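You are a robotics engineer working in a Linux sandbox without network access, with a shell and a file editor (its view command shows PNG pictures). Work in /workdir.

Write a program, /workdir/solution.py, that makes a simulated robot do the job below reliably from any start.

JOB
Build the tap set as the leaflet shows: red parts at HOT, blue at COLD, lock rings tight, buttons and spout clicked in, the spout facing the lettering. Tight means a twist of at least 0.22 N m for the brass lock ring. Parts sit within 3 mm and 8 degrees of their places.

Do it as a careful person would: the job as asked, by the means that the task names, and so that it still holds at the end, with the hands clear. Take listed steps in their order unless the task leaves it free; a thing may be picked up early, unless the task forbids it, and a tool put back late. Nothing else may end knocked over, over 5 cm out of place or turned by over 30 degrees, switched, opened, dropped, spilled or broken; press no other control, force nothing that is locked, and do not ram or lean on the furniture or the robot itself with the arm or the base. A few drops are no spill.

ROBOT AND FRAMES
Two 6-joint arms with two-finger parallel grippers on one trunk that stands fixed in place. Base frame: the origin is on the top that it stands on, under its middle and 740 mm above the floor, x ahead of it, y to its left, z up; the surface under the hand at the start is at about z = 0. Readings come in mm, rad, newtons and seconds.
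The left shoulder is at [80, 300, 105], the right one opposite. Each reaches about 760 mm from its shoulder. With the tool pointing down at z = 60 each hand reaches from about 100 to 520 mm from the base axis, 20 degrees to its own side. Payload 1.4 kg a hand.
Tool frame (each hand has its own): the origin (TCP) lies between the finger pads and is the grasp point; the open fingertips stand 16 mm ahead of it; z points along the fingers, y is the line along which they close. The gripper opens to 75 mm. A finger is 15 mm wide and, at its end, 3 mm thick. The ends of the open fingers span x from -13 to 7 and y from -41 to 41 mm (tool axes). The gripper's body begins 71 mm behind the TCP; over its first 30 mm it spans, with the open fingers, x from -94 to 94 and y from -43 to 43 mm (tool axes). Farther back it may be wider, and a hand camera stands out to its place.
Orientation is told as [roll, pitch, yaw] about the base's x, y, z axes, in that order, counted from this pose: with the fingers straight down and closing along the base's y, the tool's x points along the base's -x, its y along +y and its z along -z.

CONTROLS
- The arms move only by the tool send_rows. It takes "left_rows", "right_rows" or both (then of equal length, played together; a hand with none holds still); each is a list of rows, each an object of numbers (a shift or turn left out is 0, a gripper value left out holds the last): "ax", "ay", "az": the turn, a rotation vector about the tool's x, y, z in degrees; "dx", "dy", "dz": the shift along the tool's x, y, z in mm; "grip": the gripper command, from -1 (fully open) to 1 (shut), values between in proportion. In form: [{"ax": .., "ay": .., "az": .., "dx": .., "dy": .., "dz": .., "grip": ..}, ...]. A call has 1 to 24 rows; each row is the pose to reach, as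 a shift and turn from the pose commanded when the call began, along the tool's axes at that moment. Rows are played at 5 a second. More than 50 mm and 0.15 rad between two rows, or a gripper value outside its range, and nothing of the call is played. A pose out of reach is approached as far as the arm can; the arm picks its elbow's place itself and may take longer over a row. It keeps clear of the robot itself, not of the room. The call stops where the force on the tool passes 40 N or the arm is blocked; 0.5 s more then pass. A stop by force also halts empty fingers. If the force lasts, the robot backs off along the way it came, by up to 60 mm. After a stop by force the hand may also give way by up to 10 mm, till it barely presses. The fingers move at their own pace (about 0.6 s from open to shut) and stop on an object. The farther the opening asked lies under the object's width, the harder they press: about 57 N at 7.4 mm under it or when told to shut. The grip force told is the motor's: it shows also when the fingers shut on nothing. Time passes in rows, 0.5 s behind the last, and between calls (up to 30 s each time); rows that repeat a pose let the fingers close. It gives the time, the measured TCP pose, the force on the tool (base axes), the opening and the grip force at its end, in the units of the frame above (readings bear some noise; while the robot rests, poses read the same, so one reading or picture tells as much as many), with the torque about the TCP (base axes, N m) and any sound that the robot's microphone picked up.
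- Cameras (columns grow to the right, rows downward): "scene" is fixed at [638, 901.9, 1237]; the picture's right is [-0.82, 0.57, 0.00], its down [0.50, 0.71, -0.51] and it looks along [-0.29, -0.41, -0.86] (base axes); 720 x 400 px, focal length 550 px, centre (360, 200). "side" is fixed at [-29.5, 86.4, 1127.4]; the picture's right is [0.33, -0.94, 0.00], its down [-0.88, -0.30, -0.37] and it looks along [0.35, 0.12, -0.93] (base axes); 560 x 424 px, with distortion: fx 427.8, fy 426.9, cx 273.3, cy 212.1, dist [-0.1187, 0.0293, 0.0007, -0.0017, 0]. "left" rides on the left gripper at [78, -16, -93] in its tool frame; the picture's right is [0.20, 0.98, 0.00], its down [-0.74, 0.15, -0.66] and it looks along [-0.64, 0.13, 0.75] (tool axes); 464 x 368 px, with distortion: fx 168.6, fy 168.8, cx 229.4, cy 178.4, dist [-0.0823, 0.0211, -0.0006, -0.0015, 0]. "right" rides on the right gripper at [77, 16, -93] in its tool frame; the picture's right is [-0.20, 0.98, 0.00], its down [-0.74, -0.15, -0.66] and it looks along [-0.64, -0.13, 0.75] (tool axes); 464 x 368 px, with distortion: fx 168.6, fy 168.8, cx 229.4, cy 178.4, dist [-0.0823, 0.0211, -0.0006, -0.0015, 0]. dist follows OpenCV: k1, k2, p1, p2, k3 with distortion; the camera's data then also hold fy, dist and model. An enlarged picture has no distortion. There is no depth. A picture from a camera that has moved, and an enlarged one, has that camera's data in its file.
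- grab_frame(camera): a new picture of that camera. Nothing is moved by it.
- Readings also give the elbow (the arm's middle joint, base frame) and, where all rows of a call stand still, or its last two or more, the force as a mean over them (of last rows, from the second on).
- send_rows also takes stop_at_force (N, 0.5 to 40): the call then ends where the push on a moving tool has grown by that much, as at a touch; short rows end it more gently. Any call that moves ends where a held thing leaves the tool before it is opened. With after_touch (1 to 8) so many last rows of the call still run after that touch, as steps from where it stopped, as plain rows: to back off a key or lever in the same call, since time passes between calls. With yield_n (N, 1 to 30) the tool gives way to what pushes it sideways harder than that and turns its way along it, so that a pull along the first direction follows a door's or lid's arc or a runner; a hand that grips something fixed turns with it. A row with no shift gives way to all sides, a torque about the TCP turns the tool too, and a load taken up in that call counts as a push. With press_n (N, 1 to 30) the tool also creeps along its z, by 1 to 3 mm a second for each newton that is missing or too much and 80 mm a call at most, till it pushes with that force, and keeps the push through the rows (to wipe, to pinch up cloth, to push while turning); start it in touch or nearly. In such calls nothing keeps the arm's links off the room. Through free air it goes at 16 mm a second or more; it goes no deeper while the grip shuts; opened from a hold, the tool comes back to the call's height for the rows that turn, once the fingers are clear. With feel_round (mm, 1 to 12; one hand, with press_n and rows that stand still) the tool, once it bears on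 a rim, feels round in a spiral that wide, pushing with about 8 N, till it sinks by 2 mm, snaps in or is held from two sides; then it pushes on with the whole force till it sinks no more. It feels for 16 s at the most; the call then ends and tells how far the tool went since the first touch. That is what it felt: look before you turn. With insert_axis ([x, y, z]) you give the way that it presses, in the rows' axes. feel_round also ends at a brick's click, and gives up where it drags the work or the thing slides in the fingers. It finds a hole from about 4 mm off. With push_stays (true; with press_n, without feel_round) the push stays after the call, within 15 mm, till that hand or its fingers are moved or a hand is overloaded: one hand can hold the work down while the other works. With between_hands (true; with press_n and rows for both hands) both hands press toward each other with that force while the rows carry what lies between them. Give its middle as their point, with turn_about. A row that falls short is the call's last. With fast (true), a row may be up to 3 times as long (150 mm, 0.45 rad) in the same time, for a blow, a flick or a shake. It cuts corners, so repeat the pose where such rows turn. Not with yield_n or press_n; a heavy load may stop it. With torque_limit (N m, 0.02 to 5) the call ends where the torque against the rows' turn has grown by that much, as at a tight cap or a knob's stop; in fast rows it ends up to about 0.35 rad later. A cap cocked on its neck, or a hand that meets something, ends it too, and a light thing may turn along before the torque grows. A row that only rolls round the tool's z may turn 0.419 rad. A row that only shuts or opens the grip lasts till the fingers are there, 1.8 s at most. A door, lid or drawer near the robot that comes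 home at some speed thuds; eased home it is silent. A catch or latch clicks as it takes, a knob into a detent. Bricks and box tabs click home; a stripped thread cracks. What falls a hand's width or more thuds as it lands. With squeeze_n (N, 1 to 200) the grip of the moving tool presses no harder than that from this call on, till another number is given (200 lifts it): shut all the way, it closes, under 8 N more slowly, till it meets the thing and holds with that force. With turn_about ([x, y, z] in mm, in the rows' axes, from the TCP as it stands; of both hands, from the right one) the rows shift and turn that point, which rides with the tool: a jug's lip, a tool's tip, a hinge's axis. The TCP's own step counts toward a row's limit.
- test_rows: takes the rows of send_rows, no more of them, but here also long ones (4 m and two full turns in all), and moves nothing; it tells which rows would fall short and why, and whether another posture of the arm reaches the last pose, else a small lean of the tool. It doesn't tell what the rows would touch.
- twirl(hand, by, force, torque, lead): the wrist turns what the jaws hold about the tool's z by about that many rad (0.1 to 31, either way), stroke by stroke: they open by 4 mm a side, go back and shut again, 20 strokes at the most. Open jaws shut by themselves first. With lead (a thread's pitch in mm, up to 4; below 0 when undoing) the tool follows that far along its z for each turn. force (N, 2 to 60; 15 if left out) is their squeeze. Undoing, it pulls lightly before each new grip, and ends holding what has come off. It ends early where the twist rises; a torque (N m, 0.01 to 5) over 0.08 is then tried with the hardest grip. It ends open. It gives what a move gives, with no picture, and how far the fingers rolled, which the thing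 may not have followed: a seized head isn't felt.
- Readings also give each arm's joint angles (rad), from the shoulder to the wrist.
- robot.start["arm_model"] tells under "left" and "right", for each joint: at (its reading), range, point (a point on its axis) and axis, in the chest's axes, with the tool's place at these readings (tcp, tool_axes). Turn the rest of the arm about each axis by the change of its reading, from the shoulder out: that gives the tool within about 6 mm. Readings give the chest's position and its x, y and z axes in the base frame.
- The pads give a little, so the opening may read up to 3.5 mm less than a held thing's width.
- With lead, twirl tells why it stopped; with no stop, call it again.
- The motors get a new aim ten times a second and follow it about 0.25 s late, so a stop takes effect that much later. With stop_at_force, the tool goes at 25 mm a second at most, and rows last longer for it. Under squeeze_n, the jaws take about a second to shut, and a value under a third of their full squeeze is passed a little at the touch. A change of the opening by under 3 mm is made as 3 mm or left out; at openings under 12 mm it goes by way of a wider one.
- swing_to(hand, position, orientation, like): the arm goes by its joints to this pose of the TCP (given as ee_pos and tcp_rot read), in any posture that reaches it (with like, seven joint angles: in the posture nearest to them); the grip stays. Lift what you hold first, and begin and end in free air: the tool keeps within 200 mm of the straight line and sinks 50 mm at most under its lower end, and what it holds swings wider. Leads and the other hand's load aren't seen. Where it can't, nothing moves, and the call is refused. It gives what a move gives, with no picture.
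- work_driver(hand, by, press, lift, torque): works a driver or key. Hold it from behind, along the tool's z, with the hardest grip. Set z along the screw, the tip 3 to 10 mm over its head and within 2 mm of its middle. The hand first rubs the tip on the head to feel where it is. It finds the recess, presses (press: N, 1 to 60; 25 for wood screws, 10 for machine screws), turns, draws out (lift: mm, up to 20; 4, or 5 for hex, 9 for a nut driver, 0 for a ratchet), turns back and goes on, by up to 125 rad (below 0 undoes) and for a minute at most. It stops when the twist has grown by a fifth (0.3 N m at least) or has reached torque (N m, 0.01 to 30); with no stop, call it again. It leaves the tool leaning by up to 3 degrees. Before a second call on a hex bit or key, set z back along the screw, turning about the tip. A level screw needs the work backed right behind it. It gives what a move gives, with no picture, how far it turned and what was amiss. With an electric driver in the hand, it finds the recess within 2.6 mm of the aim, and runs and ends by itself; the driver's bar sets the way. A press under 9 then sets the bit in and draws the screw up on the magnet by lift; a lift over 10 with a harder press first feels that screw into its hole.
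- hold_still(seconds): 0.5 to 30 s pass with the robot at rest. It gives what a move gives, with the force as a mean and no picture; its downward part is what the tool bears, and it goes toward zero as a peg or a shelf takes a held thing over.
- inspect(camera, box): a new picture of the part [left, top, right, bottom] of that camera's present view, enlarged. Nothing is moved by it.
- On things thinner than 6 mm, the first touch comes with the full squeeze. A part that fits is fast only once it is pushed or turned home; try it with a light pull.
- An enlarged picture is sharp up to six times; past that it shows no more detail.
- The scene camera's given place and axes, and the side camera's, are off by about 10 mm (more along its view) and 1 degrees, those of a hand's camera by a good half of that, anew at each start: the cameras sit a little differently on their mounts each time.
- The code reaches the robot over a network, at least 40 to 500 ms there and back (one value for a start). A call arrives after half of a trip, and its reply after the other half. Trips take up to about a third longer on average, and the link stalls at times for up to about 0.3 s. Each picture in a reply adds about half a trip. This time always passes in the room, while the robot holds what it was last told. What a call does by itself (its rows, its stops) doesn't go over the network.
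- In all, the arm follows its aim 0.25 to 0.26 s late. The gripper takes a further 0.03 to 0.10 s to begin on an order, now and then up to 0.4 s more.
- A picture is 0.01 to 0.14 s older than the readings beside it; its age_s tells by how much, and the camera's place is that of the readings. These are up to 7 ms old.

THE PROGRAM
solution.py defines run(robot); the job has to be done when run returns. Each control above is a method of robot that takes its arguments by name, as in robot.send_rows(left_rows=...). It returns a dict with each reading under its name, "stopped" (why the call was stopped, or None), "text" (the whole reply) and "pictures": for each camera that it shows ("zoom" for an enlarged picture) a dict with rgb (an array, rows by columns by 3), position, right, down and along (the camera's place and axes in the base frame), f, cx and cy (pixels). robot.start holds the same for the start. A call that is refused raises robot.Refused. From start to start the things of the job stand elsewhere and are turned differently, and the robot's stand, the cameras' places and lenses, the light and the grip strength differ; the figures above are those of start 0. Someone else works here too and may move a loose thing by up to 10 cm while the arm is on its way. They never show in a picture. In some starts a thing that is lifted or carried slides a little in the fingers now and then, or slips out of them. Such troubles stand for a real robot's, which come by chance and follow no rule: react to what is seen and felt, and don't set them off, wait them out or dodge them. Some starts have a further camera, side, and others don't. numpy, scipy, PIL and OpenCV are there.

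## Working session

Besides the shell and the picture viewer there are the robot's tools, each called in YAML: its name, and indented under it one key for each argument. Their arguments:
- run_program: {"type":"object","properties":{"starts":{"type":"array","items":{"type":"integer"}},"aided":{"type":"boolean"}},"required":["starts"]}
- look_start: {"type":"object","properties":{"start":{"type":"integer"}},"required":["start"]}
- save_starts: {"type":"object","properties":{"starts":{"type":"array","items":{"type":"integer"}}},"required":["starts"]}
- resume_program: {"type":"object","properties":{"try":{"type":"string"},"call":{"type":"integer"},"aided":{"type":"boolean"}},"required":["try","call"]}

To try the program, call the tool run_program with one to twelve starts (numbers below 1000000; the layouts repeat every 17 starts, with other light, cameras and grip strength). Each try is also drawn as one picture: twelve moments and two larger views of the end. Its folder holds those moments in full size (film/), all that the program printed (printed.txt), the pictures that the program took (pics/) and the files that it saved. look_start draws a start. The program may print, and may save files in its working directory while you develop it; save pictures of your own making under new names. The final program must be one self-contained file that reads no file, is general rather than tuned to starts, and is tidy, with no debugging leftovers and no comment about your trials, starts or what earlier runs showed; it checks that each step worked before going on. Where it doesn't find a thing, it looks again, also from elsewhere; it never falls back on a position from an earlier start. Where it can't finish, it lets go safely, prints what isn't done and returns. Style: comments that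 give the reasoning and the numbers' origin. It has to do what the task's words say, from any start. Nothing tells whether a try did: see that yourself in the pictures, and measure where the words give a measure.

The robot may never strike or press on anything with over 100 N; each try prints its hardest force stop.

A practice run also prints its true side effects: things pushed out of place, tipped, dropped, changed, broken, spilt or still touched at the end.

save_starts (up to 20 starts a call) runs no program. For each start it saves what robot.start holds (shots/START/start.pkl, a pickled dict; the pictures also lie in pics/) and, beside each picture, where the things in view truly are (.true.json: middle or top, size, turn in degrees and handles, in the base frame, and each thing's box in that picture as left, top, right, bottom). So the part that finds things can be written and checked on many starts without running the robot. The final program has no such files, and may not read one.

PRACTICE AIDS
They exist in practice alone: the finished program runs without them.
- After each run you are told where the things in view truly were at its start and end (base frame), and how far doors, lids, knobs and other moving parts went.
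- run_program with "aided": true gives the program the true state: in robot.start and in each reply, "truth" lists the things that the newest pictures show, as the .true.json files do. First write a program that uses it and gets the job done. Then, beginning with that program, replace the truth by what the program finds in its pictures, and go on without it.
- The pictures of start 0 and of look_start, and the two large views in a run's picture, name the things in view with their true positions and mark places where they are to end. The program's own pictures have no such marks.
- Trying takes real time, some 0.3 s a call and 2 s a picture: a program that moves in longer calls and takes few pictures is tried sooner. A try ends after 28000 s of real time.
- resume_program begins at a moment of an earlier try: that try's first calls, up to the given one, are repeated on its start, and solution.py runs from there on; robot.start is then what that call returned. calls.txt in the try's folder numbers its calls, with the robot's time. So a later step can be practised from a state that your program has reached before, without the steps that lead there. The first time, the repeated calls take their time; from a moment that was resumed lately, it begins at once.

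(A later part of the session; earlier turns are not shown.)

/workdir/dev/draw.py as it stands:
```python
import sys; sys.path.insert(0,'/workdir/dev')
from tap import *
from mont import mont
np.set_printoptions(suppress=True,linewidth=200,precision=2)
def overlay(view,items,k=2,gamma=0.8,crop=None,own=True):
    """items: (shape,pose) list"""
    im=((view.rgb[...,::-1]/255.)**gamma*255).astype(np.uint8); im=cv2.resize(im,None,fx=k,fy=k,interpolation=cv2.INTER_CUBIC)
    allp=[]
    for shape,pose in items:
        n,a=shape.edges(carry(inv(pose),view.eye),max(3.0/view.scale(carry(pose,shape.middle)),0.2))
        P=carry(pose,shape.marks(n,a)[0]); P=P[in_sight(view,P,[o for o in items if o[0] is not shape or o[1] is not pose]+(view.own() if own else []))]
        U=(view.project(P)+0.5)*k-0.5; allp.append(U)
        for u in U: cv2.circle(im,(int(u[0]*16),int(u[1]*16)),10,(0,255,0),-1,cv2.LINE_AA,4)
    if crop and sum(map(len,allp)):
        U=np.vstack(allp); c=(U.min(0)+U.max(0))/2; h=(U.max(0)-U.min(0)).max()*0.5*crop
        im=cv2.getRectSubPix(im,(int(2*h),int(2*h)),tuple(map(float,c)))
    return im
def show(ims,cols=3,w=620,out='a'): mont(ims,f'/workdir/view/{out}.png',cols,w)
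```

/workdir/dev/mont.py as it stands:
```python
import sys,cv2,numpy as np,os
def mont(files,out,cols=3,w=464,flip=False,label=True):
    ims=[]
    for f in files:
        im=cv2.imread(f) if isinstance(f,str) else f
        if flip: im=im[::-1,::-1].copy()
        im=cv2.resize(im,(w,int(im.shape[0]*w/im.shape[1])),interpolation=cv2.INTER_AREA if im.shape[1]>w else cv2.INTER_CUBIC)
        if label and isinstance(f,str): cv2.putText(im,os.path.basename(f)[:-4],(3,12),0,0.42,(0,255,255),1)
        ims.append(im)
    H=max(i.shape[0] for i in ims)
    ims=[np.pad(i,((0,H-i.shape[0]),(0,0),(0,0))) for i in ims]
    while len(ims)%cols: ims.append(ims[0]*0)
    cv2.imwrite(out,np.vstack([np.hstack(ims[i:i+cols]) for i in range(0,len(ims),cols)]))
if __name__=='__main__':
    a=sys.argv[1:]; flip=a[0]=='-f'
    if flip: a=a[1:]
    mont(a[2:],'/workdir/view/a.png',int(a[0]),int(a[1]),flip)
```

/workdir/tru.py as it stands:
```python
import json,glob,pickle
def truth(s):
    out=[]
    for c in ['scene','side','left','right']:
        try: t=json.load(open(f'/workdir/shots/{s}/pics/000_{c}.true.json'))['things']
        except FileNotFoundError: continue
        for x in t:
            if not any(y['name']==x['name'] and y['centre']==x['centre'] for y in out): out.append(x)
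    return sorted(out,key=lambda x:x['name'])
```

```bash
cd /workdir && cat src/j_fit.py; cat dev/devlog.py
```

```text
# ----------------------------------------------------------------------------------------------
# Fitting
# ----------------------------------------------------------------------------------------------

TIGHT, RING_TIGHT = 0.22, 4.5      # N m, as the job asks; mm of a tight ring over the deck


def well_down(kind, place):
    """Whether a part with this pose in a seat's frame has entered that seat."""
    return norm(place[:2, 3]) < 4 and place[2, 3] < kind.home + kind.proud and place[2, 2] > 0.99


def nearest_home(kind, place):
    """The right pose nearest to this one, both in a seat's frame, and whether the part counts as there. The
    limits are the job's 3 mm and 8 degrees, less about twice the error of the measurement."""
    homes = shift(z=RING_TIGHT if kind is RING else kind.home) @ kind.turns[:1 if kind is SPOUT else None]
    errors = gap(homes, place)
    best = norm(errors[:, 3:], axis=1).argmin()
    return homes[best], norm(errors[best, :2]) < 2.5 and errors[best, 2] < 2.2 and norm(errors[best, 3:5 + bool(kind.period)]) < 6


class Fitter(Picker):

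    # -- looking

    def look_at_seat(self, y):
        """A seat's frame as the main arm's camera sees it, from the deck and what is fitted there: close round the
        seat, or else farther along. The picture tells the tilt less well than the calibration does; where it
        tells little at all, that alone is used."""
        arm, seat = self.main, self.deck @ shift(y=y)
        for span in (45, 135):
            here = [thing for thing in self.things if thing.fitted and abs(gap(seat, thing.pose)[1]) < span]
            shape = sum((thing.shape.moved(inv(seat) @ thing.pose) for thing in here), DECK.moved(shift(y=-y)))
            points = carry(seat, [*grid((58, 14.5), (span, 15), (0, 1)), (0, 0, 68)])
            if arm.lens().inside(arm.lens().project(points)).mean() > 0.2:
                view = arm.zoom(box_round(arm.lens(), points, 2))
                others = [(thing.shape, arm.pose @ arm.held if thing is arm.load else thing.pose) for thing in self.things if thing not in here]
                fit = Fit(shape, seat, [view], [2, 2, 1.5, 0.06, 0.06, 0.4], (2.5, 1.5, 0.8, 0.4, 0.2), others)
                self.note('seat', Thing(Kind('seat', shape, 0), seat), view, fit)
                if fit.quality > GOOD_FIT and norm(gap(seat, fit.pose)[:3]) < 6:
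                    return fit.pose
        return seat

    def step_back(self, kind, y):
        """Take the main camera to a place near a seat from which it shows, at a slant, what may be on it."""
        arm, seat = self.main, self.deck @ shift(y=y)
        top = kind.home + kind.shape.high[2] + 3
        poses, seen = self.lookouts(arm, carry(seat, [(-40, 0, 3), (0, -40, 3), (0, 40, 3), (0, 0, max(top, 72)), (0, 0, max(top, 72) + 10)]))
        ways = (poses @ arm.mount)[:, :3, 3] - seat[:3, 3]
        self.travel(arm, poses[np.argmax(seen.mean(axis=1) ** 2 * np.minimum(angle(ways, UP), 35) / norm(ways, axis=1))])

    def look_on_seat(self, thing, frame, rise, spin):
        """The pose, in a seat's frame, of a part that may stand there up to 'rise' mm higher than it should, and up
        to 'spin' degrees turned from how it was last; None if it is not seen. The fit is held to the seat's
        axis, which makes the height and the turn the more exact."""
        arm, kind = self.main, thing.kind
        deepest = LOOSE_SPOUT if kind is SPOUT and not self.link.clicked else shift(z=RING_TIGHT if kind is RING else kind.home)
        turned = frame @ turn('z', heading((inv(frame) @ thing.pose)[:3, 0]))
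        guesses = turned @ turn('z', grid((spin * bool(kind.period), 5))[:, 0]) @ deepest
        view = zoom_on(arm, kind.shape, np.concatenate([guesses, shift(z=rise) @ guesses]), 6)
        others = [(DECK, frame @ shift(y=-gap(self.deck, frame)[1]))] + [(other.shape, other.pose) for other in self.things if other.fitted]
        if kind is SPOUT:      # it may be cocked any way about the seat's rim
            fit = likeliest_fit(kind.shape, shift(z=rise / 8) @ turned @ deepest, turned @ shift(z=8), np.array([0.5, 0.5, rise / 4, 2.5, 2.5, spin / 2]), view, others)
        else:
            fit = best_fit(kind.shape, guesses, np.outer(np.arange(-2, rise), UP), view, [0.3, 0.3, 2, 1.5, 1.5, 5], others=others, tries=3)
        self.note('on', Thing(kind, turned @ deepest), view, fit)
        place = inv(frame) @ fit.pose
        # The spout's outline is like nothing else; the round parts are told from what is under them by their colour.
        right = kind is SPOUT or appearance(view, kind.shape, fit.pose, others + view.own())[1] > 0.3
        return place if right and fit.quality > GOOD_FIT and place[2, 3] > deepest[2, 3] - 4 else None

    def confirm(self, thing, y):
        """Check that a part that has been let go sits at its place. One picture may mislead, so a fault is
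        believed only if it shows from two more places."""
        seat = self.deck @ shift(y=y)
        for again in range(3):
            if again or thing.kind is SPOUT:      # the spout is too large to be seen from right over it
                self.step_back(thing.kind, y)
            place = self.look_on_seat(thing, self.look_at_seat(y), 8, 8)
            if place is not None:
                home, there = nearest_home(thing.kind, place)
                self.log('confirm', gap(home, place))
                thing.pose, thing.fitted = seat @ (home if there else place), there
                if there:
                    return
        raise Trouble('the %s does not sit at its place' % thing.kind.name)

    # -- putting on

    def insert(self, y):
        """Bring the part in the main hand onto its seat. Returns the frame of the seat, turned as the part is."""
        arm, kind = self.main, self.main.load.kind
        bottom = kind.home + (2 if kind is SPOUT else -2)      # the spout must not click in yet
        for _ in range(4):
            costs = self.seat_costs(kind, y, inv(arm.held)[None], self.heights(arm))[0]
            if not np.isfinite(costs.min()):
                raise Trouble('the %s sits too badly in the fingers to be fitted' % kind.name)
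            turned = kind.turns[costs.argmin()]
            over = self.deck @ shift(y=y, z=kind.over) @ turned @ inv(arm.held)
            if norm(gap(arm.pose, over)[:3]) > 15:
                self.travel(arm, over)
            arm.settle(over, 1.5, 2)
            self.look_in_hand(arm)
            frame = self.look_at_seat(y) @ turned
            arm.reach(shift(z=kind.over - 4) @ frame @ inv(arm.held), 0.6)
            for radius in (1.5, 2.5, 3.5, None):
                height = self.lower(arm, frame, bottom)
                self.log('low', gap(frame, arm.pose @ arm.held))
                if height < kind.home + kind.proud:
                    return frame
                if radius:
                    self.wiggle(frame, height, radius)
            arm.glide(line(arm.pose, shift(z=kind.over - height) @ arm.pose, 7.0))
        raise Trouble('the %s does not go onto its seat' % kind.name)

    def wiggle(self, frame, height, radius):
        """Rub the part round on what it has caught on, with a light push, so that a chamfer leads it in."""
        arm, k = self.main, np.arange(1, 21)
        swell = np.minimum(np.minimum(k, 20 - k) / 4, 1)
        rounds = shift(radius * swell * np.cos(k * np.pi / 4), radius * swell * np.sin(k * np.pi / 4), height - 1)
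        twists = turn('z', (arm.load.kind is HANDLE) * 2.5 * radius * swell * np.sin(k * np.pi / 3))
        arm.glide(frame @ rounds @ twists @ inv(arm.held), push=3.0)

    def press(self, tool, frame, forces):
        """From this pose of the tool, push the part in the fingers straight down its seat, harder and harder till
        it clicks, and let go."""
        arm = self.main
        for force in forces:
            if not self.link.clicked:
                arm.glide([tool] * 2, push=[force - 2, force], point=frame[:3, 3])
                self.log('press', force, self.link.readings[arm.name + '_ft_force'], gap(frame, arm.pose @ arm.held))
        self.let_go(arm, HOVER, seat_opening(arm.load.kind))
        if not self.link.clicked:
            raise Trouble('it has not clicked in')

    def tighten(self, ring, y):
        """Screw a ring down in strokes about its own axis, then draw it tight by the wrist's torque."""
        arm, seat = self.main, self.deck @ shift(y=y)
        facings = heading(seat[:3, 3] - arm.base) + np.arange(112, -113, -8)      # clockwise from above
        tools = tool_at(np.tile(carry(seat, [0, 0, RING.home + 2 + TIP]), (len(facings), 1)), facings)
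        deepest = shift(z=RING_TIGHT - RING.home) @ tools
        heights, points = self.heights(arm, ring), hand_cloud(50)
        # A spout that stands in the block may leave the hand little room; then short strokes are the better.
        spare = sum(heights.clearance(deepest, points[points[:, 2] < -30], margin) > margin - 2 for margin in (2, 6, 10, 14))
        spare *= (arm.room(deepest) > 4) & (heights.clearance(deepest, points, 2) > 0)
        strokes = [np.arange(first, first + count) for count in range(4, 18) for first in range(len(spare) - count + 1)]
        stroke = max(strokes, key=lambda run: spare[run].min() ** 2 * (len(run) - 1.5 - 0.1 * abs(run.mean() - len(spare) // 2)))
        self.log('stroke', facings[stroke[[0, -1]]], spare[stroke].min())
        if not spare[stroke].min():
            raise Trouble('there is no room to turn the lock ring')
        arm.set_grip(50)
        self.travel(arm, shift(z=HOVER) @ tools[stroke[len(stroke) // 2]])
        seen = self.look_at_seat(y)
        arm.reach(shift(z=20) @ seen @ inv(seat) @ tools[stroke[len(stroke) // 2]], 1.5)
        tools, seat, turned = shift(*seen[:3, 3] - seat[:3, 3]) @ tools[stroke], seen, 0.0
        arm.reach(tools[len(tools) // 2], 1.5)
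        for _ in range(int(6 * 360 / (8 * len(tools) - 8))):      # the thread has a little over three turns
            sunk = shift(z=-min(turned / 360 * 1.5, RING.home - RING_TIGHT))      # its pitch is 1.5 mm
            about = shift(*seat[:3, 3])
            back = wrap(heading(-tools[0, :3, 0]) - heading(-arm.pose[:3, 0]))
            arm.follow(about @ turn('z', np.linspace(-back, 0, int(abs(back) / 8) + 2)[1:]) @ inv(about) @ sunk @ tools[0], 0)
            arm.reach(sunk @ tools[0], 1.5)
            arm.set_grip(0, squeeze_n=22)      # with this squeeze the pads slip before the thread is strained
            try:
                arm.glide(sunk @ tools[1:], push=2.0, torque_limit=0.2)
                turned += 8 * len(tools) - 8
                self.log('stroke', turned, self.link.readings[arm.name + '_torque'], arm.opening)
            except Stopped:
                self.log('stroke stopped', turned, self.link.readings[arm.name + '_torque'])
                arm.set_grip(50)
                arm.reach(sunk @ tools[len(tools) // 3], 1.0)
                if self.draw_tight(sunk @ tools[len(tools) // 3]):
                    return arm.reach(shift(z=25) @ arm.pose, 2.0)
            arm.set_grip(50)
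        raise Trouble('the lock ring does not get tight')

    def draw_tight(self, tool):
        """With the full grip, turn on by small steps till the twist is twice what is asked for, which leaves
        room for the wrist's friction of up to 0.1 N m in the reading."""
        arm, tight = self.main, False
        arm.set_grip(0, squeeze_n=FULL_GRIP)
        for degrees in np.arange(2, 31, 2):
            arm.glide([tool @ turn('z', degrees)])
            twist = self.link.readings[arm.name + '_torque'][2]
            self.log('tight', degrees, twist)
            tight = twist > 2 * TIGHT
            if tight:
                break
        arm.glide([arm.pose])
        arm.set_grip(50)
        return tight

    def turn_home(self, spout):
        """Take the spout, which stands loosely in its seat, from above, and turn it to the lettering in as many
        grips as that takes. Only then is it pushed home, since it no longer swivels once it has clicked."""
        arm = self.main
        for left in range(7, -1, -1):
            yaw = heading((inv(self.deck) @ spout.pose)[:3, 0])
            spout.pose = self.deck @ turn('z', yaw) @ LOOSE_SPOUT
            number, end = self.turning_grip(spout, yaw)
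            self.go_over(arm, spout, number)
            frame = self.look_at_seat(0.0)
            place = self.look_on_seat(spout, frame, 8, 20)
            if place is None:
                raise Trouble('the spout is not seen on its seat')
            if abs(wrap(heading(place[:3, 0]) - yaw)) > 10:      # it has swivelled, so the grip needs thinking over
                spout.pose = frame @ place
                continue
            self.close_on(arm, spout, frame @ place, number)
            # It clicks in only if it is upright within a degree or so.
            turns = np.linspace(yaw + wrap(heading(place[:3, 0]) - yaw), end, int(abs(yaw - end) / 5) + 2)
            cocked = norm(gap(turn('z', turns[0]) @ LOOSE_SPOUT, place)[2:5]) > 3      # then its turn is seen less well
            self.log('turn spout', yaw, turns[0], end, gap(turn('z', turns[0]) @ LOOSE_SPOUT, place), SPOUT.grips.after[number, :3, 3])
            tools = frame @ turn('z', turns) @ shift(z=max(place[2, 3], SPOUT.home + 2)) @ inv(arm.held)
            arm.glide([*line(arm.pose, tools[0], 2.5, 1.5), *tools[1:]])
            if end == 0 and not (cocked and left > 4):
                home = frame @ shift(z=SPOUT.home) @ inv(arm.held)
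                arm.reach(shift(z=2) @ home, 0.6)
                return self.press(home, frame, (8, 13, 18, 23, 28, 33))
            self.let_go(arm, HOVER, seat_opening(SPOUT))
        raise Trouble('the spout cannot be turned to the lettering')

    def turning_grip(self, spout, yaw):
        """The number of the grip that turns the spout farthest toward the lettering, and the turn that is left
        then. It is near the spigot's axis, since a push anywhere else would cock the spout."""
        arm, grips = self.main, SPOUT.grips
        numbers, costs = self.best_grips(arm, spout, 0.8 * norm(grips.after[:, :2, 3], axis=1))
        if not len(numbers):
            raise Trouble('the spout cannot be taken on its seat')
        picks = np.unique(np.round(np.geomspace(1, len(numbers), 400)).astype(int) - 1)
        turns = np.linspace(yaw, 0, int(abs(yaw) / 6) + 2)
        tools = self.deck @ turn('z', turns) @ shift(z=SPOUT.home) @ grips.after[numbers[picks], None]
        ways = self.pose_costs(arm, tools.reshape(-1, 4, 4), seat_opening(SPOUT), self.heights(arm, spout), (0, HOVER)).reshape(len(picks), -1)
        steps = np.maximum(np.cumprod(ways < 120, axis=1).sum(axis=1), 1)
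        best = np.argmin(costs[picks] + ways[np.arange(len(picks)), steps - 1].clip(0, 120) + 10 * (len(turns) - steps) + 60 * (steps < len(turns)))
        return numbers[picks[best]], turns[steps[best] - 1]

    # -- the job

    def seated(self, kind, y):
        """The part of this kind that an earlier attempt has left on this seat and that need not come off again."""
        for thing in self.things:
            place = inv(self.deck @ shift(y=y)) @ thing.pose
            if thing.kind is kind and well_down(kind, place):
                good = self.link.clicked if kind in BUTTONS else kind in (RING, SPOUT) or nearest_home(kind, place)[1]
                return thing if good else None

    def fit(self, kind, y):
        thing = self.seated(kind, y)
        if not thing:
            thing, self.link.sounds = self.fetch(kind, y), ''
            frame = self.insert(y)
            if kind in BUTTONS:
                self.press(self.main.pose, frame, (6, 10, 14, 19, 25))
            else:
                self.let_go(self.main, HOVER if kind is SPOUT else 25, seat_opening(kind))
        self.busy = self.main, thing
        if kind is RING:
            self.tighten(thing, y)
        if kind is SPOUT and not self.link.clicked:
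            self.turn_home(thing)
        self.confirm(thing, y)

    def free_hand(self, y):
        """After a mishap: get the hand empty and clear. Returns the part that it was dealing with, if the place
        of that is now in doubt."""
        for arm in self.arms:
            arm.anchor()
        if not self.busy:
            return None
        arm, thing = self.busy
        if arm.load and holds(arm) and not well_down(thing.kind, inv(self.deck @ shift(y=y)) @ arm.pose @ arm.held):
            return self.put_aside(arm)
        if arm.load and not holds(arm):      # it has slipped out, and lies somewhere below
            thing.pose, arm.load = thing.kind.grounded(arm.pose @ arm.held), None
        self.let_go(arm, HOVER)
        return thing

    def find_again(self, thing, y):
        """Look for a part on its seat, if it was last near that, and else round its last place."""
        kind, seat = thing.kind, self.deck @ shift(y=y)
        if norm(gap(seat, thing.pose)[:2]) < 40:
            thing.pose = seat @ shift(z=kind.home) @ turn('z', heading((inv(seat) @ thing.pose)[:3, 0]))
            for _ in range(3):
                self.step_back(kind, y)
                place = self.look_on_seat(thing, self.look_at_seat(y), kind.over - kind.home - 6, 45)
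                if place is not None:
                    thing.pose = seat @ place
                    return
        self.search_anew(thing)

    def attempt(self, kind, y):
        self.busy, self.link.sounds = None, ''
        for again in range(8):
            try:
                doubtful = self.free_hand(y) if again else None
                if doubtful:
                    self.find_again(doubtful, y)
                self.log('STEP', kind.name, y)
                return self.fit(kind, y)
            except Trouble as trouble:
                print('%s: %s' % (kind.name, trouble))
                self.log('TROUBLE', trouble)
        with contextlib.suppress(Trouble):
            self.free_hand(y)
        raise Trouble('the %s is not fitted, nor is any part that comes after it' % kind.name)

    def build(self):
        self.begin()
        self.search(14)
        if not self.hot_side:
            raise Trouble('the lettering is not seen')
        hot = SEAT_PITCH * np.sign(self.hot_side)
        self.log('hot', self.hot_side)
        self.note('map', None, None, None)
        pairs = [VALVES, (RING, RING), (BELL, BELL), (HANDLE, HANDLE), BUTTONS]
        for kind, y in [step for pair in pairs for step in zip(pair, (hot, -hot))] + [(COLLAR, 0.0), (SPOUT, 0.0)]:
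            self.attempt(kind, y)


def run(robot):
    job = Fitter(robot)
    try:
        job.build()
        print('The tap set is built.')
    except Trouble as trouble:
        print('Not done: %s.' % trouble)
    if job.main:
        job.go_to_look(job.main, job.parked(job.main))
import sys,pickle,time,traceback,copy; sys.path.insert(0,'/workdir/dev')
import draw
from tap import *
KIND={'red valve':RED_VALVE,'blue valve':BLUE_VALVE,'silver bell cover':BELL,'gold cross handle':HANDLE,'gold spout collar':COLLAR,'brass lock ring':RING,'red button':RED_BUTTON,'blue button':BLUE_BUTTON,'silver spout':SPOUT,'valve block':BLOCK,'tap set leaflet':LEAFLET}
LOG=open('log.txt','w',buffering=1)
def fmt(v): return np.array2string(np.array(v,float),precision=2,suppress_small=True,max_line_width=300) if isinstance(v,np.ndarray) or isinstance(v,list) and v and not isinstance(v[0],str) else '%.2f'%v if isinstance(v,(float,np.floating)) else str(v)
def pack(v): return dict(rgb=v.rgb,f=v.focal[0],fy=v.focal[1],cx=v.centre[0],cy=v.centre[1],dist=v.dist,position=v.pose[:3,3],right=v.pose[:3,0],down=v.pose[:3,1],along=v.pose[:3,2],hand=v.hand,opening=v.opening,arm=v.arm.name)
class Dev:
    n=0
    def log(s,*v): print('%4.0f'%s.link.readings['clock'],*map(fmt,v),file=LOG)
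    def note(s,tag,thing,view,fit,*more):
        if tag=='map': return pickle.dump((s.deck,[(t.kind.name,t.pose) for t in s.things],[a.errors for a in s.arms]),open('found.pkl','wb'))
        Dev.n+=1; D=dict(tag=tag,deck=s.deck,things=[(t.kind.name,t.pose) for t in s.things])
        if fit is None:
            D.update(view=pack(thing),more=view if tag=='seed' else view and view[:1]); s.log('#%d'%Dev.n,tag,thing.arm.name,thing.eye.round(),'cpu %.0f'%time.process_time())
        else:
            ref=view.hand@view.arm.held if tag=='held' else thing.pose
            s.log('#%d'%Dev.n,tag,thing.kind.name,fit.quality,*more,fit.pose[:3,3].round() if tag=='try' else gap(ref,fit.pose),*([(inv(view.hand)@fit.pose)[:3,3]] if tag=='held' else []))
            D.update(view=pack(view),name=thing.kind.name,pose=fit.pose,guess=ref,q=fit.quality,more=more)
            cv2.imwrite(f'{Dev.n:03d}_{tag}.jpg',draw.overlay(view,[(thing.shape,fit.pose)],k=1)[::-1,::-1])
        pickle.dump(D,open(f'{Dev.n:03d}.pkl','wb'))
SEEN={}; ARMS=[]
_init=Arm.__init__
def init(self,*a): _init(self,*a); ARMS.append(self)
Arm.__init__=init
_call=Link.call
def call(self,control,**kw):
    r=_call(self,control,**kw)
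    for t in (r.get('truth') or []):
        L=SEEN.setdefault(t['name'],[]); c=np.array(t['centre']); two=t['name'] in ('silver bell cover','gold cross handle','brass lock ring')
        o=min(L,key=lambda o:norm(o[0]-c),default=None)
        if o is None or two and norm(o[0]-c)>30: L.append([c,t['yaw'],t['tilt'],self.readings['clock']]); continue
        if (norm(o[0]-c)>1.8 or abs(t['tilt']-o[2])>3) and not any(a.load and KIND[t['name']] is a.load.kind for a in ARMS) and c[2]<58+80*('leaflet' in t['name'] or 'spout' in t['name']):
            print('%4.0f'%self.readings['clock'],'MOVED',t['name'],o[0],'->',c,'yaw',o[1],t['yaw'],'tilt',t['tilt'],'since %.0f'%o[3],file=LOG)
        o[:]=c,t['yaw'],t['tilt'],self.readings['clock']
    if control not in ('inspect','grab_frame'):
        odd={k:v for k,v in r.items() if (not k.startswith(('left','right','chest','clock','text','pictures','truth','stopped in')) or 'reach' in k) and v is not None}
        if odd: print('%4.0f'%r.get('clock',0),'>>',control,str(odd)[:400],file=LOG)
    return r
Link.call=call
MOV=open('moves.txt','w',buffering=1)
_play=Arm.play
def play(self,goals,rest=0,**o):
    want=goals[-1]
    try: _play(self,goals,rest,**o)
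    finally:
        R=self.link.readings
        print('%4.0f'%R['clock'],self.name[0],sys._getframe(2).f_code.co_name,sys._getframe(3).f_code.co_name,len(goals),'at',fmt(self.pose[:3,3].round(1)),'q',fmt(self.joints(self.read).round()),'cmd-read',fmt(self.joints(want)-self.joints(self.read)),'F',fmt(R[self.name+'_ft_force']),file=MOV)
Arm.play=play
def guarded(f):
    def g(robot):
        try: f(robot)
        except BaseException: traceback.print_exc(file=LOG); print('CRASH')
    return g

class Proxy:
    def __init__(s,robot,n): s.r=robot; s.start=pickle.load(open(f'/workdir/shots/{n}/start.pkl','rb'))
    def __getattr__(s,k): return getattr(s.r,k)
BY={k.name:k for k in KIND.values()}
def resumed(J,robot,run,number,held=None):
    """A job object as it stood at picture 'number' of an earlier run (held: number of the last 'held' picture)."""
    j=J(Proxy(robot,int(run.split('start')[1])))
    D=pickle.load(open(f'/workdir/runs/{run}/{number:03d}.pkl','rb')); F=pickle.load(open(f'/workdir/runs/{run}/found.pkl','rb'))
    j.link.readings.update(robot.start); j.deck=D['deck']; j.choose(j.arms[int(j.deck[1,3]<0)]); j.hot_side=1
    for a,e in zip(j.arms,F[2]): a.set_errors(e); a.anchor()
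    j.things=[Thing(BY[n],p) for n,p in D['things']]
    for t in j.things:
        g=gap(j.deck,t.pose); t.fitted=abs(g[0])<0.01 and min(abs(g[1]-y) for y in (-100,0,100))<0.01 and t.kind is not SPOUT
    if held:
        H=pickle.load(open(f'/workdir/runs/{run}/{held:03d}.pkl','rb')); a=j.arms[H['view']['arm']=='right']
        a.load=[t for t in j.things if t.kind.name==H['name'] and not t.fitted][0]; a.held=inv(H['view']['hand'])@H['pose']
    return j
def tr(j,name='silver spout'):
    r=j.link.call('grab_frame',camera='scene')
    return [(t['centre'],t['yaw'],t['tilt']) for t in r['truth'] if t['name']==name]
```

```bash
cd /workdir && cat dev/lg.sh; grep -v "^ *[0-9]* #" runs/042_start14/log.txt | cut -c1-220 | head -70
```

```text
#!/bin/bash
# lg.sh run [starts]: short account of each try
r=$1; shift
for d in $(ls -d /workdir/runs/${r}_start* | sort -t t -k3 -n); do s=${d##*start}; [ -n "$1" ] && [[ ! " $* " =~ " $s " ]] && continue
echo "== $s"; grep -E "TROUBLE|NO LOOK|>> |Error|END|turn spout|MOVED (valve block|tap set)" $d/log.txt | grep -v -E "torque grew|'heard': 'snap'" | cut -c1-220 | head -${N:-14}; done
  51 leaflet [ 595.22 -107.33    0.  ] -93.03 0.30
 145 deck [ 338.32 -198.89   56.3 ] -0.02 [  5.93   3.54 -18.78   0.63   0.18  -0.16   0.31  -0.8    0.17  -0.27  -0.48  -0.35   0.07  -0.02   0.76  -0.83   0.45  -4.24  -4.06   0.11  -0.36] [ -1.64  -1.67 -12.62   0.23 
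 153 FOUND cross handle [ 175.7  -453.56   11.45]
 153 FOUND cross handle [ 369.62 -512.66   11.44]
 153 FOUND bell cover [ 471.07 -419.51   19.73]
 153 spout score 0.30
 169 FOUND block [311.63  78.23  14.07]
 169 spout score 0.41
 169 FOUND collar [463.57 170.77   7.15]
 169 FOUND lock ring [369.3  220.92   8.26]
 169 spout score 0.79
 169 FOUND spout [424.47  48.29  19.45]
 169 FOUND blue button [ 222.16 -179.92    6.43]
 169 FOUND lock ring [205.35 273.31   8.32]
 169 FOUND bell cover [ 145.82 -240.44   19.15]
 169 FOUND red valve [394.9  138.93  38.04]
 169 FOUND red button [150.74 -18.18   6.35]
 198 FOUND blue valve [224.92 191.19  38.01]
 198 costs 33.25 inf
 198 grip right red button [150.74 -18.18   6.35] lean 7.74 opening 33.00
 241 MOVED gold cross handle [ 176. -457.   11.] -> [ 185. -431.   11.] yaw 90.0 88.0 tilt 0 since 238
 241 >> send_rows {'stopped': 'stopped in row 15 (right hand): the arm was blocked (forearm on something outside); the commanded pose is now the measured one', 'right hand out of reach, approached as far as the arm can':
 241 TROUBLE the right arm stopped: stopped in row 15 (right hand): the arm was blocked (forearm on something outside); the commanded pose is now the measured one
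 242 >> swing_to {'the right forearm leant on something, up to 7 N': '', 'hardest press of base, trunk or arm so far': '41 N', 'stops so far': 1}
 245 >> send_rows {'the right forearm leant on something, up to 6 N': '', 'hardest press of base, trunk or arm so far': '41 N', 'stops so far': 1}
 252 MOVED gold cross handle [ 189. -480.   11.] -> [ 190. -482.   11.] yaw 88.0 87.0 tilt 0 since 245
 252 >> send_rows {'hardest press of base, trunk or arm so far': '41 N', 'stops so far': 1}
 253 >> send_rows {'hardest press of base, trunk or arm so far': '41 N', 'stops so far': 1}
 255 >> send_rows {'hardest press of base, trunk or arm so far': '41 N', 'stops so far': 1}
 256 >> send_rows {'hardest press of base, trunk or arm so far': '41 N', 'stops so far': 1}
 257 >> send_rows {'hardest press of base, trunk or arm so far': '41 N', 'stops so far': 1}
 258 >> send_rows {'hardest press of base, trunk or arm so far': '41 N', 'stops so far': 1}
 260 >> send_rows {'hardest press of base, trunk or arm so far': '41 N', 'stops so far': 1}
 261 >> send_rows {'hardest press of base, trunk or arm so far': '41 N', 'stops so far': 1}
 262 >> send_rows {'hardest press of base, trunk or arm so far': '41 N', 'stops so far': 1}
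 263 >> send_rows {'hardest press of base, trunk or arm so far': '41 N', 'stops so far': 1}
 264 >> send_rows {'hardest press of base, trunk or arm so far': '41 N', 'stops so far': 1}
 266 >> send_rows {'hardest press of base, trunk or arm so far': '41 N', 'stops so far': 1}
 266 costs inf 44.17
 266 move to [161.18 -46.34   0.  ] 0.00
 266 grip left lock ring [369.3  220.92   8.26] lean 0.84 opening 52.00
 272 >> send_rows {'hardest press of base, trunk or arm so far': '41 N', 'stops so far': 1}
 276 >> send_rows {'hardest press of base, trunk or arm so far': '41 N', 'stops so far': 1}
 279 >> send_rows {'hardest press of base, trunk or arm so far': '41 N', 'stops so far': 1}
 279 TROUBLE the lock ring is not where it was
 280 >> swing_to {'hardest press of base, trunk or arm so far': '41 N', 'stops so far': 1}
 281 >> swing_to {'hardest press of base, trunk or arm so far': '41 N', 'stops so far': 1}
 282 >> send_rows {'hardest press of base, trunk or arm so far': '41 N', 'stops so far': 1}
 284 >> send_rows {'hardest press of base, trunk or arm so far': '41 N', 'stops so far': 1}
 285 >> send_rows {'hardest press of base, trunk or arm so far': '41 N', 'stops so far': 1}
 291 >> send_rows {'hardest press of base, trunk or arm so far': '41 N', 'stops so far': 1}
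 291 FOUND lock ring [385.12 310.55   8.39]
 291 TUMBLED lock ring [385. 311.   8.] 1.25 truth ([389.0, 313.0, 8.0], 'tilt', 0) from [369. 221.   8.]
 291 costs inf 57.04
 291 move to [163.52 -40.48   0.  ] 0.00
 291 grip left collar [463.57 170.77   7.15] lean 0.32 opening 70
 297 >> send_rows {'hardest press of base, trunk or arm so far': '41 N', 'stops so far': 1}
 302 >> send_rows {'hardest press of base, trunk or arm so far': '41 N', 'stops so far': 1}
 304 >> send_rows {'hardest press of base, trunk or arm so far': '41 N', 'stops so far': 1}
 307 >> send_rows {'hardest press of base, trunk or arm so far': '41 N', 'stops so far': 1}
 308 >> send_rows {'hardest press of base, trunk or arm so far': '41 N', 'stops so far': 1}
 310 >> send_rows {'hardest press of base, trunk or arm so far': '41 N', 'stops so far': 1}
 311 >> send_rows {'hardest press of base, trunk or arm so far': '41 N', 'stops so far': 1}
 312 >> send_rows {'hardest press of base, trunk or arm so far': '41 N', 'stops so far': 1}
 313 >> send_rows {'hardest press of base, trunk or arm so far': '41 N', 'stops so far': 1}
 315 >> send_rows {'hardest press of base, trunk or arm so far': '41 N', 'stops so far': 1}
 321 >> send_rows {'hardest press of base, trunk or arm so far': '41 N', 'stops so far': 1}
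 324 >> send_rows {'hardest press of base, trunk or arm so far': '41 N', 'stops so far': 1}
 326 >> send_rows {'hardest press of base, trunk or arm so far': '41 N', 'stops so far': 1}
 327 >> send_rows {'hardest press of base, trunk or arm so far': '41 N', 'stops so far': 1}
```

```bash
cd /workdir && cat dev/feas.py dev/ld.py dev/draw.py; ls runs/042_start14 | grep -v pkl | grep -v jpg
```

```text
import sys,pickle,glob,time; sys.path.insert(0,'/workdir/dev'); sys.path.insert(0,'/workdir')
from ld import *
from tru import truth
N={'red valve':RED_VALVE,'blue valve':BLUE_VALVE,'silver bell cover':BELL,'gold cross handle':HANDLE,'gold spout collar':COLLAR,'brass lock ring':RING,'red button':RED_BUTTON,'blue button':BLUE_BUTTON,'silver spout':SPOUT,'valve block':BLOCK,'tap set leaflet':LEAFLET}
class R:
    def __init__(s,n): s.start=pickle.load(open(f'/workdir/shots/{n}/start.pkl','rb'))
def layout(n,noise=0,seed=0):
    fs=[f for f in sorted(glob.glob('/workdir/runs/*/found.pkl')) if int(f.split('start')[-1].split('/')[0])%17==n]
    if not fs: return None
    deck,F=pickle.load(open(fs[-1],'rb'))[:2]
    j=Fitter(R(n)); j.deck=deck; j.choose(j.arms[int(deck[1,3]<0)])
    r=np.random.default_rng(seed)
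    for t in truth(n):
        k=N[t['name']]
        if k in (SPOUT,LEAFLET,BLOCK):
            p=[p for m,p in F if m==k.name]
            if not p: print('no',k.name); continue
            p=p[0]; p=shift(*(t['centre']-carry(p,k.shape.middle))*[1,1,k is SPOUT])@p if k is not LEAFLET else p
        else: p=shift(*t['centre'][:2])@turn('z',t['yaw'])
        j.things.append(Thing(k,shift(*r.normal(size=2)*noise)@p))
    return j
STEPS=[(RED_VALVE,100),(BLUE_VALVE,-100)]+[(k,y) for k in (RING,BELL,HANDLE) for y in (100,-100)]+[(RED_BUTTON,100),(BLUE_BUTTON,-100),(COLLAR,0),(SPOUT,0)]
if __name__=='__main__':
  for n in map(int,sys.argv[2:]):
    j=layout(n%17,float(sys.argv[1]),n)
    if j is None: continue
    out=[]; t0=time.time()
    for k,y in STEPS:
        c=[t for t in j.things if t.kind is k and not t.fitted]
        if not c: continue
        t=min(c,key=lambda t:norm(t.middle-(j.deck@shift(y=y))[:3,3])); txt=k.name[:6]+':'
        for it in range(5):
            cost,g=j.direct_grip(t,y)
            det,arm,g2,p=j.better_place(t,y) if cost>100 else (np.inf,)*4
            if det+30<cost: txt+=' %s%.0f/%.0f>'%('m' if arm is j.main else 'h',det,cost); t.pose=p
            elif g is None: txt+=' STUCK%s'%t.middle.round(); break
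            else: txt+=' %.0f'%cost; break
        t.pose,t.fitted=j.deck@shift(y=y,z=k.home if k is not RING else 4.5),True; out.append(txt)
    print(n,j.deck[:2,3].round(),'|'.join(out),'%.0fs'%(time.time()-t0),flush=True)
import sys,pickle,glob; sys.path.insert(0,'/workdir/dev'); sys.path.insert(0,'/workdir')
from draw import *
def load(f):
    tag,name,pose,q,rgb,focal,centre,cam,hand,op=pickle.load(open(f,'rb'))
    v=View(dict(rgb=rgb,f=focal[0],fy=focal[1],cx=centre[0],cy=centre[1],position=cam[:3,3],right=cam[:3,0],down=cam[:3,1],along=cam[:3,2])); v.hand,v.opening=hand,op
    return tag,name,pose,q,v
K={k.name:k for k in (RED_VALVE,BLUE_VALVE,RING,BELL,HANDLE,RED_BUTTON,BLUE_BUTTON,COLLAR,SPOUT,BLOCK)}
K['leaflet']=LEAFLET
def load2(f):
    D=pickle.load(open(f,'rb')); v=View(D['view']); v.hand,v.opening=D['view']['hand'],D['view']['opening']
    D['standing']=[(POLE,np.eye(4)),(FOOT,shift(60,300)),(FOOT,shift(60,-300))]+[(K[n].shape,p) for n,p in D['things']]+[(DECK,D['deck'])]
    return D,v
class R0:
    def __init__(s,n): s.start=pickle.load(open(f'/workdir/shots/{n%17}/start.pkl','rb'))
def job(run,number):
    j=Fitter(R0(int(run.split('start')[1]))); D,v=load2(f'/workdir/runs/{run}/{number:03d}.pkl'); F=pickle.load(open(f'/workdir/runs/{run}/found.pkl','rb'))
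    j.deck=D['deck']; j.choose(j.arms[int(j.deck[1,3]<0)])
    for a,e in zip(j.arms,F[2]): a.set_errors(e)
    j.things=[Thing(K[n],p) for n,p in D['things']]
    for t in j.things:
        g=gap(j.deck,t.pose); t.fitted=abs(g[0])<0.01 and min(abs(g[1]-y) for y in (-100,0,100))<0.01
    return j,D,v
Arm.allows=lambda *a:True
Arm.may_work_at=lambda *a:True
import sys; sys.path.insert(0,'/workdir/dev')
from tap import *
from mont import mont
np.set_printoptions(suppress=True,linewidth=200,precision=2)
def overlay(view,items,k=2,gamma=0.8,crop=None,own=True):
    """items: (shape,pose) list"""
    im=((view.rgb[...,::-1]/255.)**gamma*255).astype(np.uint8); im=cv2.resize(im,None,fx=k,fy=k,interpolation=cv2.INTER_CUBIC)
    allp=[]
    for shape,pose in items:
        n,a=shape.edges(carry(inv(pose),view.eye),max(3.0/view.scale(carry(pose,shape.middle)),0.2))
        P=carry(pose,shape.marks(n,a)[0]); P=P[in_sight(view,P,[o for o in items if o[0] is not shape or o[1] is not pose]+(view.own() if own else []))]
        U=(view.project(P)+0.5)*k-0.5; allp.append(U)
        for u in U: cv2.circle(im,(int(u[0]*16),int(u[1]*16)),10,(0,255,0),-1,cv2.LINE_AA,4)
    if crop and sum(map(len,allp)):
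        U=np.vstack(allp); c=(U.min(0)+U.max(0))/2; h=(U.max(0)-U.min(0)).max()*0.5*crop
        im=cv2.getRectSubPix(im,(int(2*h),int(2*h)),tuple(map(float,c)))
    return im
def show(ims,cols=3,w=620,out='a'): mont(ims,f'/workdir/view/{out}.png',cols,w)
calls.txt
film
film.png
log.txt
moves.txt
pics
printed.txt
solution.py
```

```bash
cd /workdir && sed -i "s/odd={k:v for k,v in r.items() if (not k.startswith(('left','right','chest','clock','text','pictures','truth','stopped in'))/odd={k:v for k,v in r.items() if (not k.startswith(('left','right','chest','clock','text','pictures','truth','stopped in','hardest','stops so far'))/" dev/devlog.py; awk '$1>=198 && $1<=246' runs/042_start14/moves.txt | cut -c1-200; grep -E "^ *(241|360|579|629) " runs/042_start14/log.txt | cut -c1-600
```

```text
 198 l follow route 17 at [311.2 266.6 182.9] q [-18. -11.  88.  94.  -1.  85.] cmd-read [-0.11  0.29  0.13 -0.03 -0.12  0.54] F [0.6 1.2 0.2]
 206 l follow route 17 at [251.1 298.3 257.7] q [  1. -24.  79.  96.   1.   2.] cmd-read [ 0.88 -0.18 -0.43  0.27  0.51  0.37] F [-0.5  0.5 -1.3]
 215 r play aim 12 at [150.2 -25.1  66. ] q [73.  7. 96. 68.  1.  4.] cmd-read [ 0.27  0.62  0.34 -0.4   0.09  0.08] F [-0.6  0.6  0.3]
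 215 r follow route 33 at [150.2 -25.1  66. ] q [73.  7. 96. 68.  1.  4.] cmd-read [ 0.27  0.62  0.34 -0.4   0.09  0.08] F [-0.6  0.6  0.3]
 218 r settle close_on 8 at [150.3 -25.6  54. ] q [73.  8. 97. 66.  2.  6.] cmd-read [ 0.16  0.12 -0.14 -0.05  0.03  0.09] F [-0.5  0.6  0.9]
 220 r glide reach 6 at [151.8 -20.2  20. ] q [ 73.  12. 101.  59.   2.   6.] cmd-read [ 0.21  0.54  0.39 -0.58  0.05  0.09] F [0.7 3.1 1.1]
 223 r glide lift 6 at [152.2 -20.8  52.8] q [73.  9. 96. 66.  2.  6.] cmd-read [ 0.23 -0.76 -0.11 -0.04  0.02  0.12] F [-0.2  0.3 -1.4]
 241 r play play 17 at [ 194.  -399.5   39.9] q [-74.  34. 106. 103. -17.  84.] cmd-read [ 2.58 13.63  5.72 -1.81  3.07  3.03] F [-0.4 -0.1  2.9]
 241 r play aim 41 at [ 194.  -399.5   39.9] q [-74.  34. 106. 103. -17.  84.] cmd-read [ 2.58 13.63  5.72 -1.81  3.07  3.03] F [-0.4 -0.1  2.9]
 241 r follow route 62 at [ 194.  -399.5   39.9] q [-74.  34. 106. 103. -17.  84.] cmd-read [ 2.58 13.63  5.72 -1.81  3.07  3.03] F [-0.4 -0.1  2.9]
 245 r glide lift 9 at [ 196.5 -447.9   37. ] q [-75.  33.  97. 103. -15.  84.] cmd-read [-0.54 -2.4  -0.17 -1.44 -0.35 -0.51] F [ 0.2  1.1 -0.5]
 241 MOVED gold cross handle [ 176. -457.   11.] -> [ 185. -431.   11.] yaw 90.0 88.0 tilt 0 since 238
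 241 >> send_rows {'stopped': 'stopped in row 15 (right hand): the arm was blocked (forearm on something outside); the commanded pose is now the measured one', 'right hand out of reach, approached as far as the arm can': "row 14 (row 14: the arm would meet the robot's body; short by 4.0 mm and 0.035 rad)", 'the right forearm leant on something, up to 41 N': '', 'hardest press of base, trunk or arm so far': '41 N', 
 241 TROUBLE the right arm stopped: stopped in row 15 (right hand): the arm was blocked (forearm on something outside); the commanded pose is now the measured one
 360 >> send_rows {'hardest press of base, trunk or arm so far': '41 N', 'stops so far': 1}
 360 #75 held collar 0.74 [ 0.43 -1.21  0.57 -0.37 -0.02  0.33] [ 1.53  0.01 15.09]
 360 TROUBLE the right arm finds no free way
 579 >> swing_to {'hardest press of base, trunk or arm so far': '41 N', 'stops so far': 1}
 579 TROUBLE the right arm cannot get there
 629 >> swing_to {'hardest press of base, trunk or arm so far': '41 N', 'stops so far': 1}
 629 TROUBLE the right arm cannot get there
```

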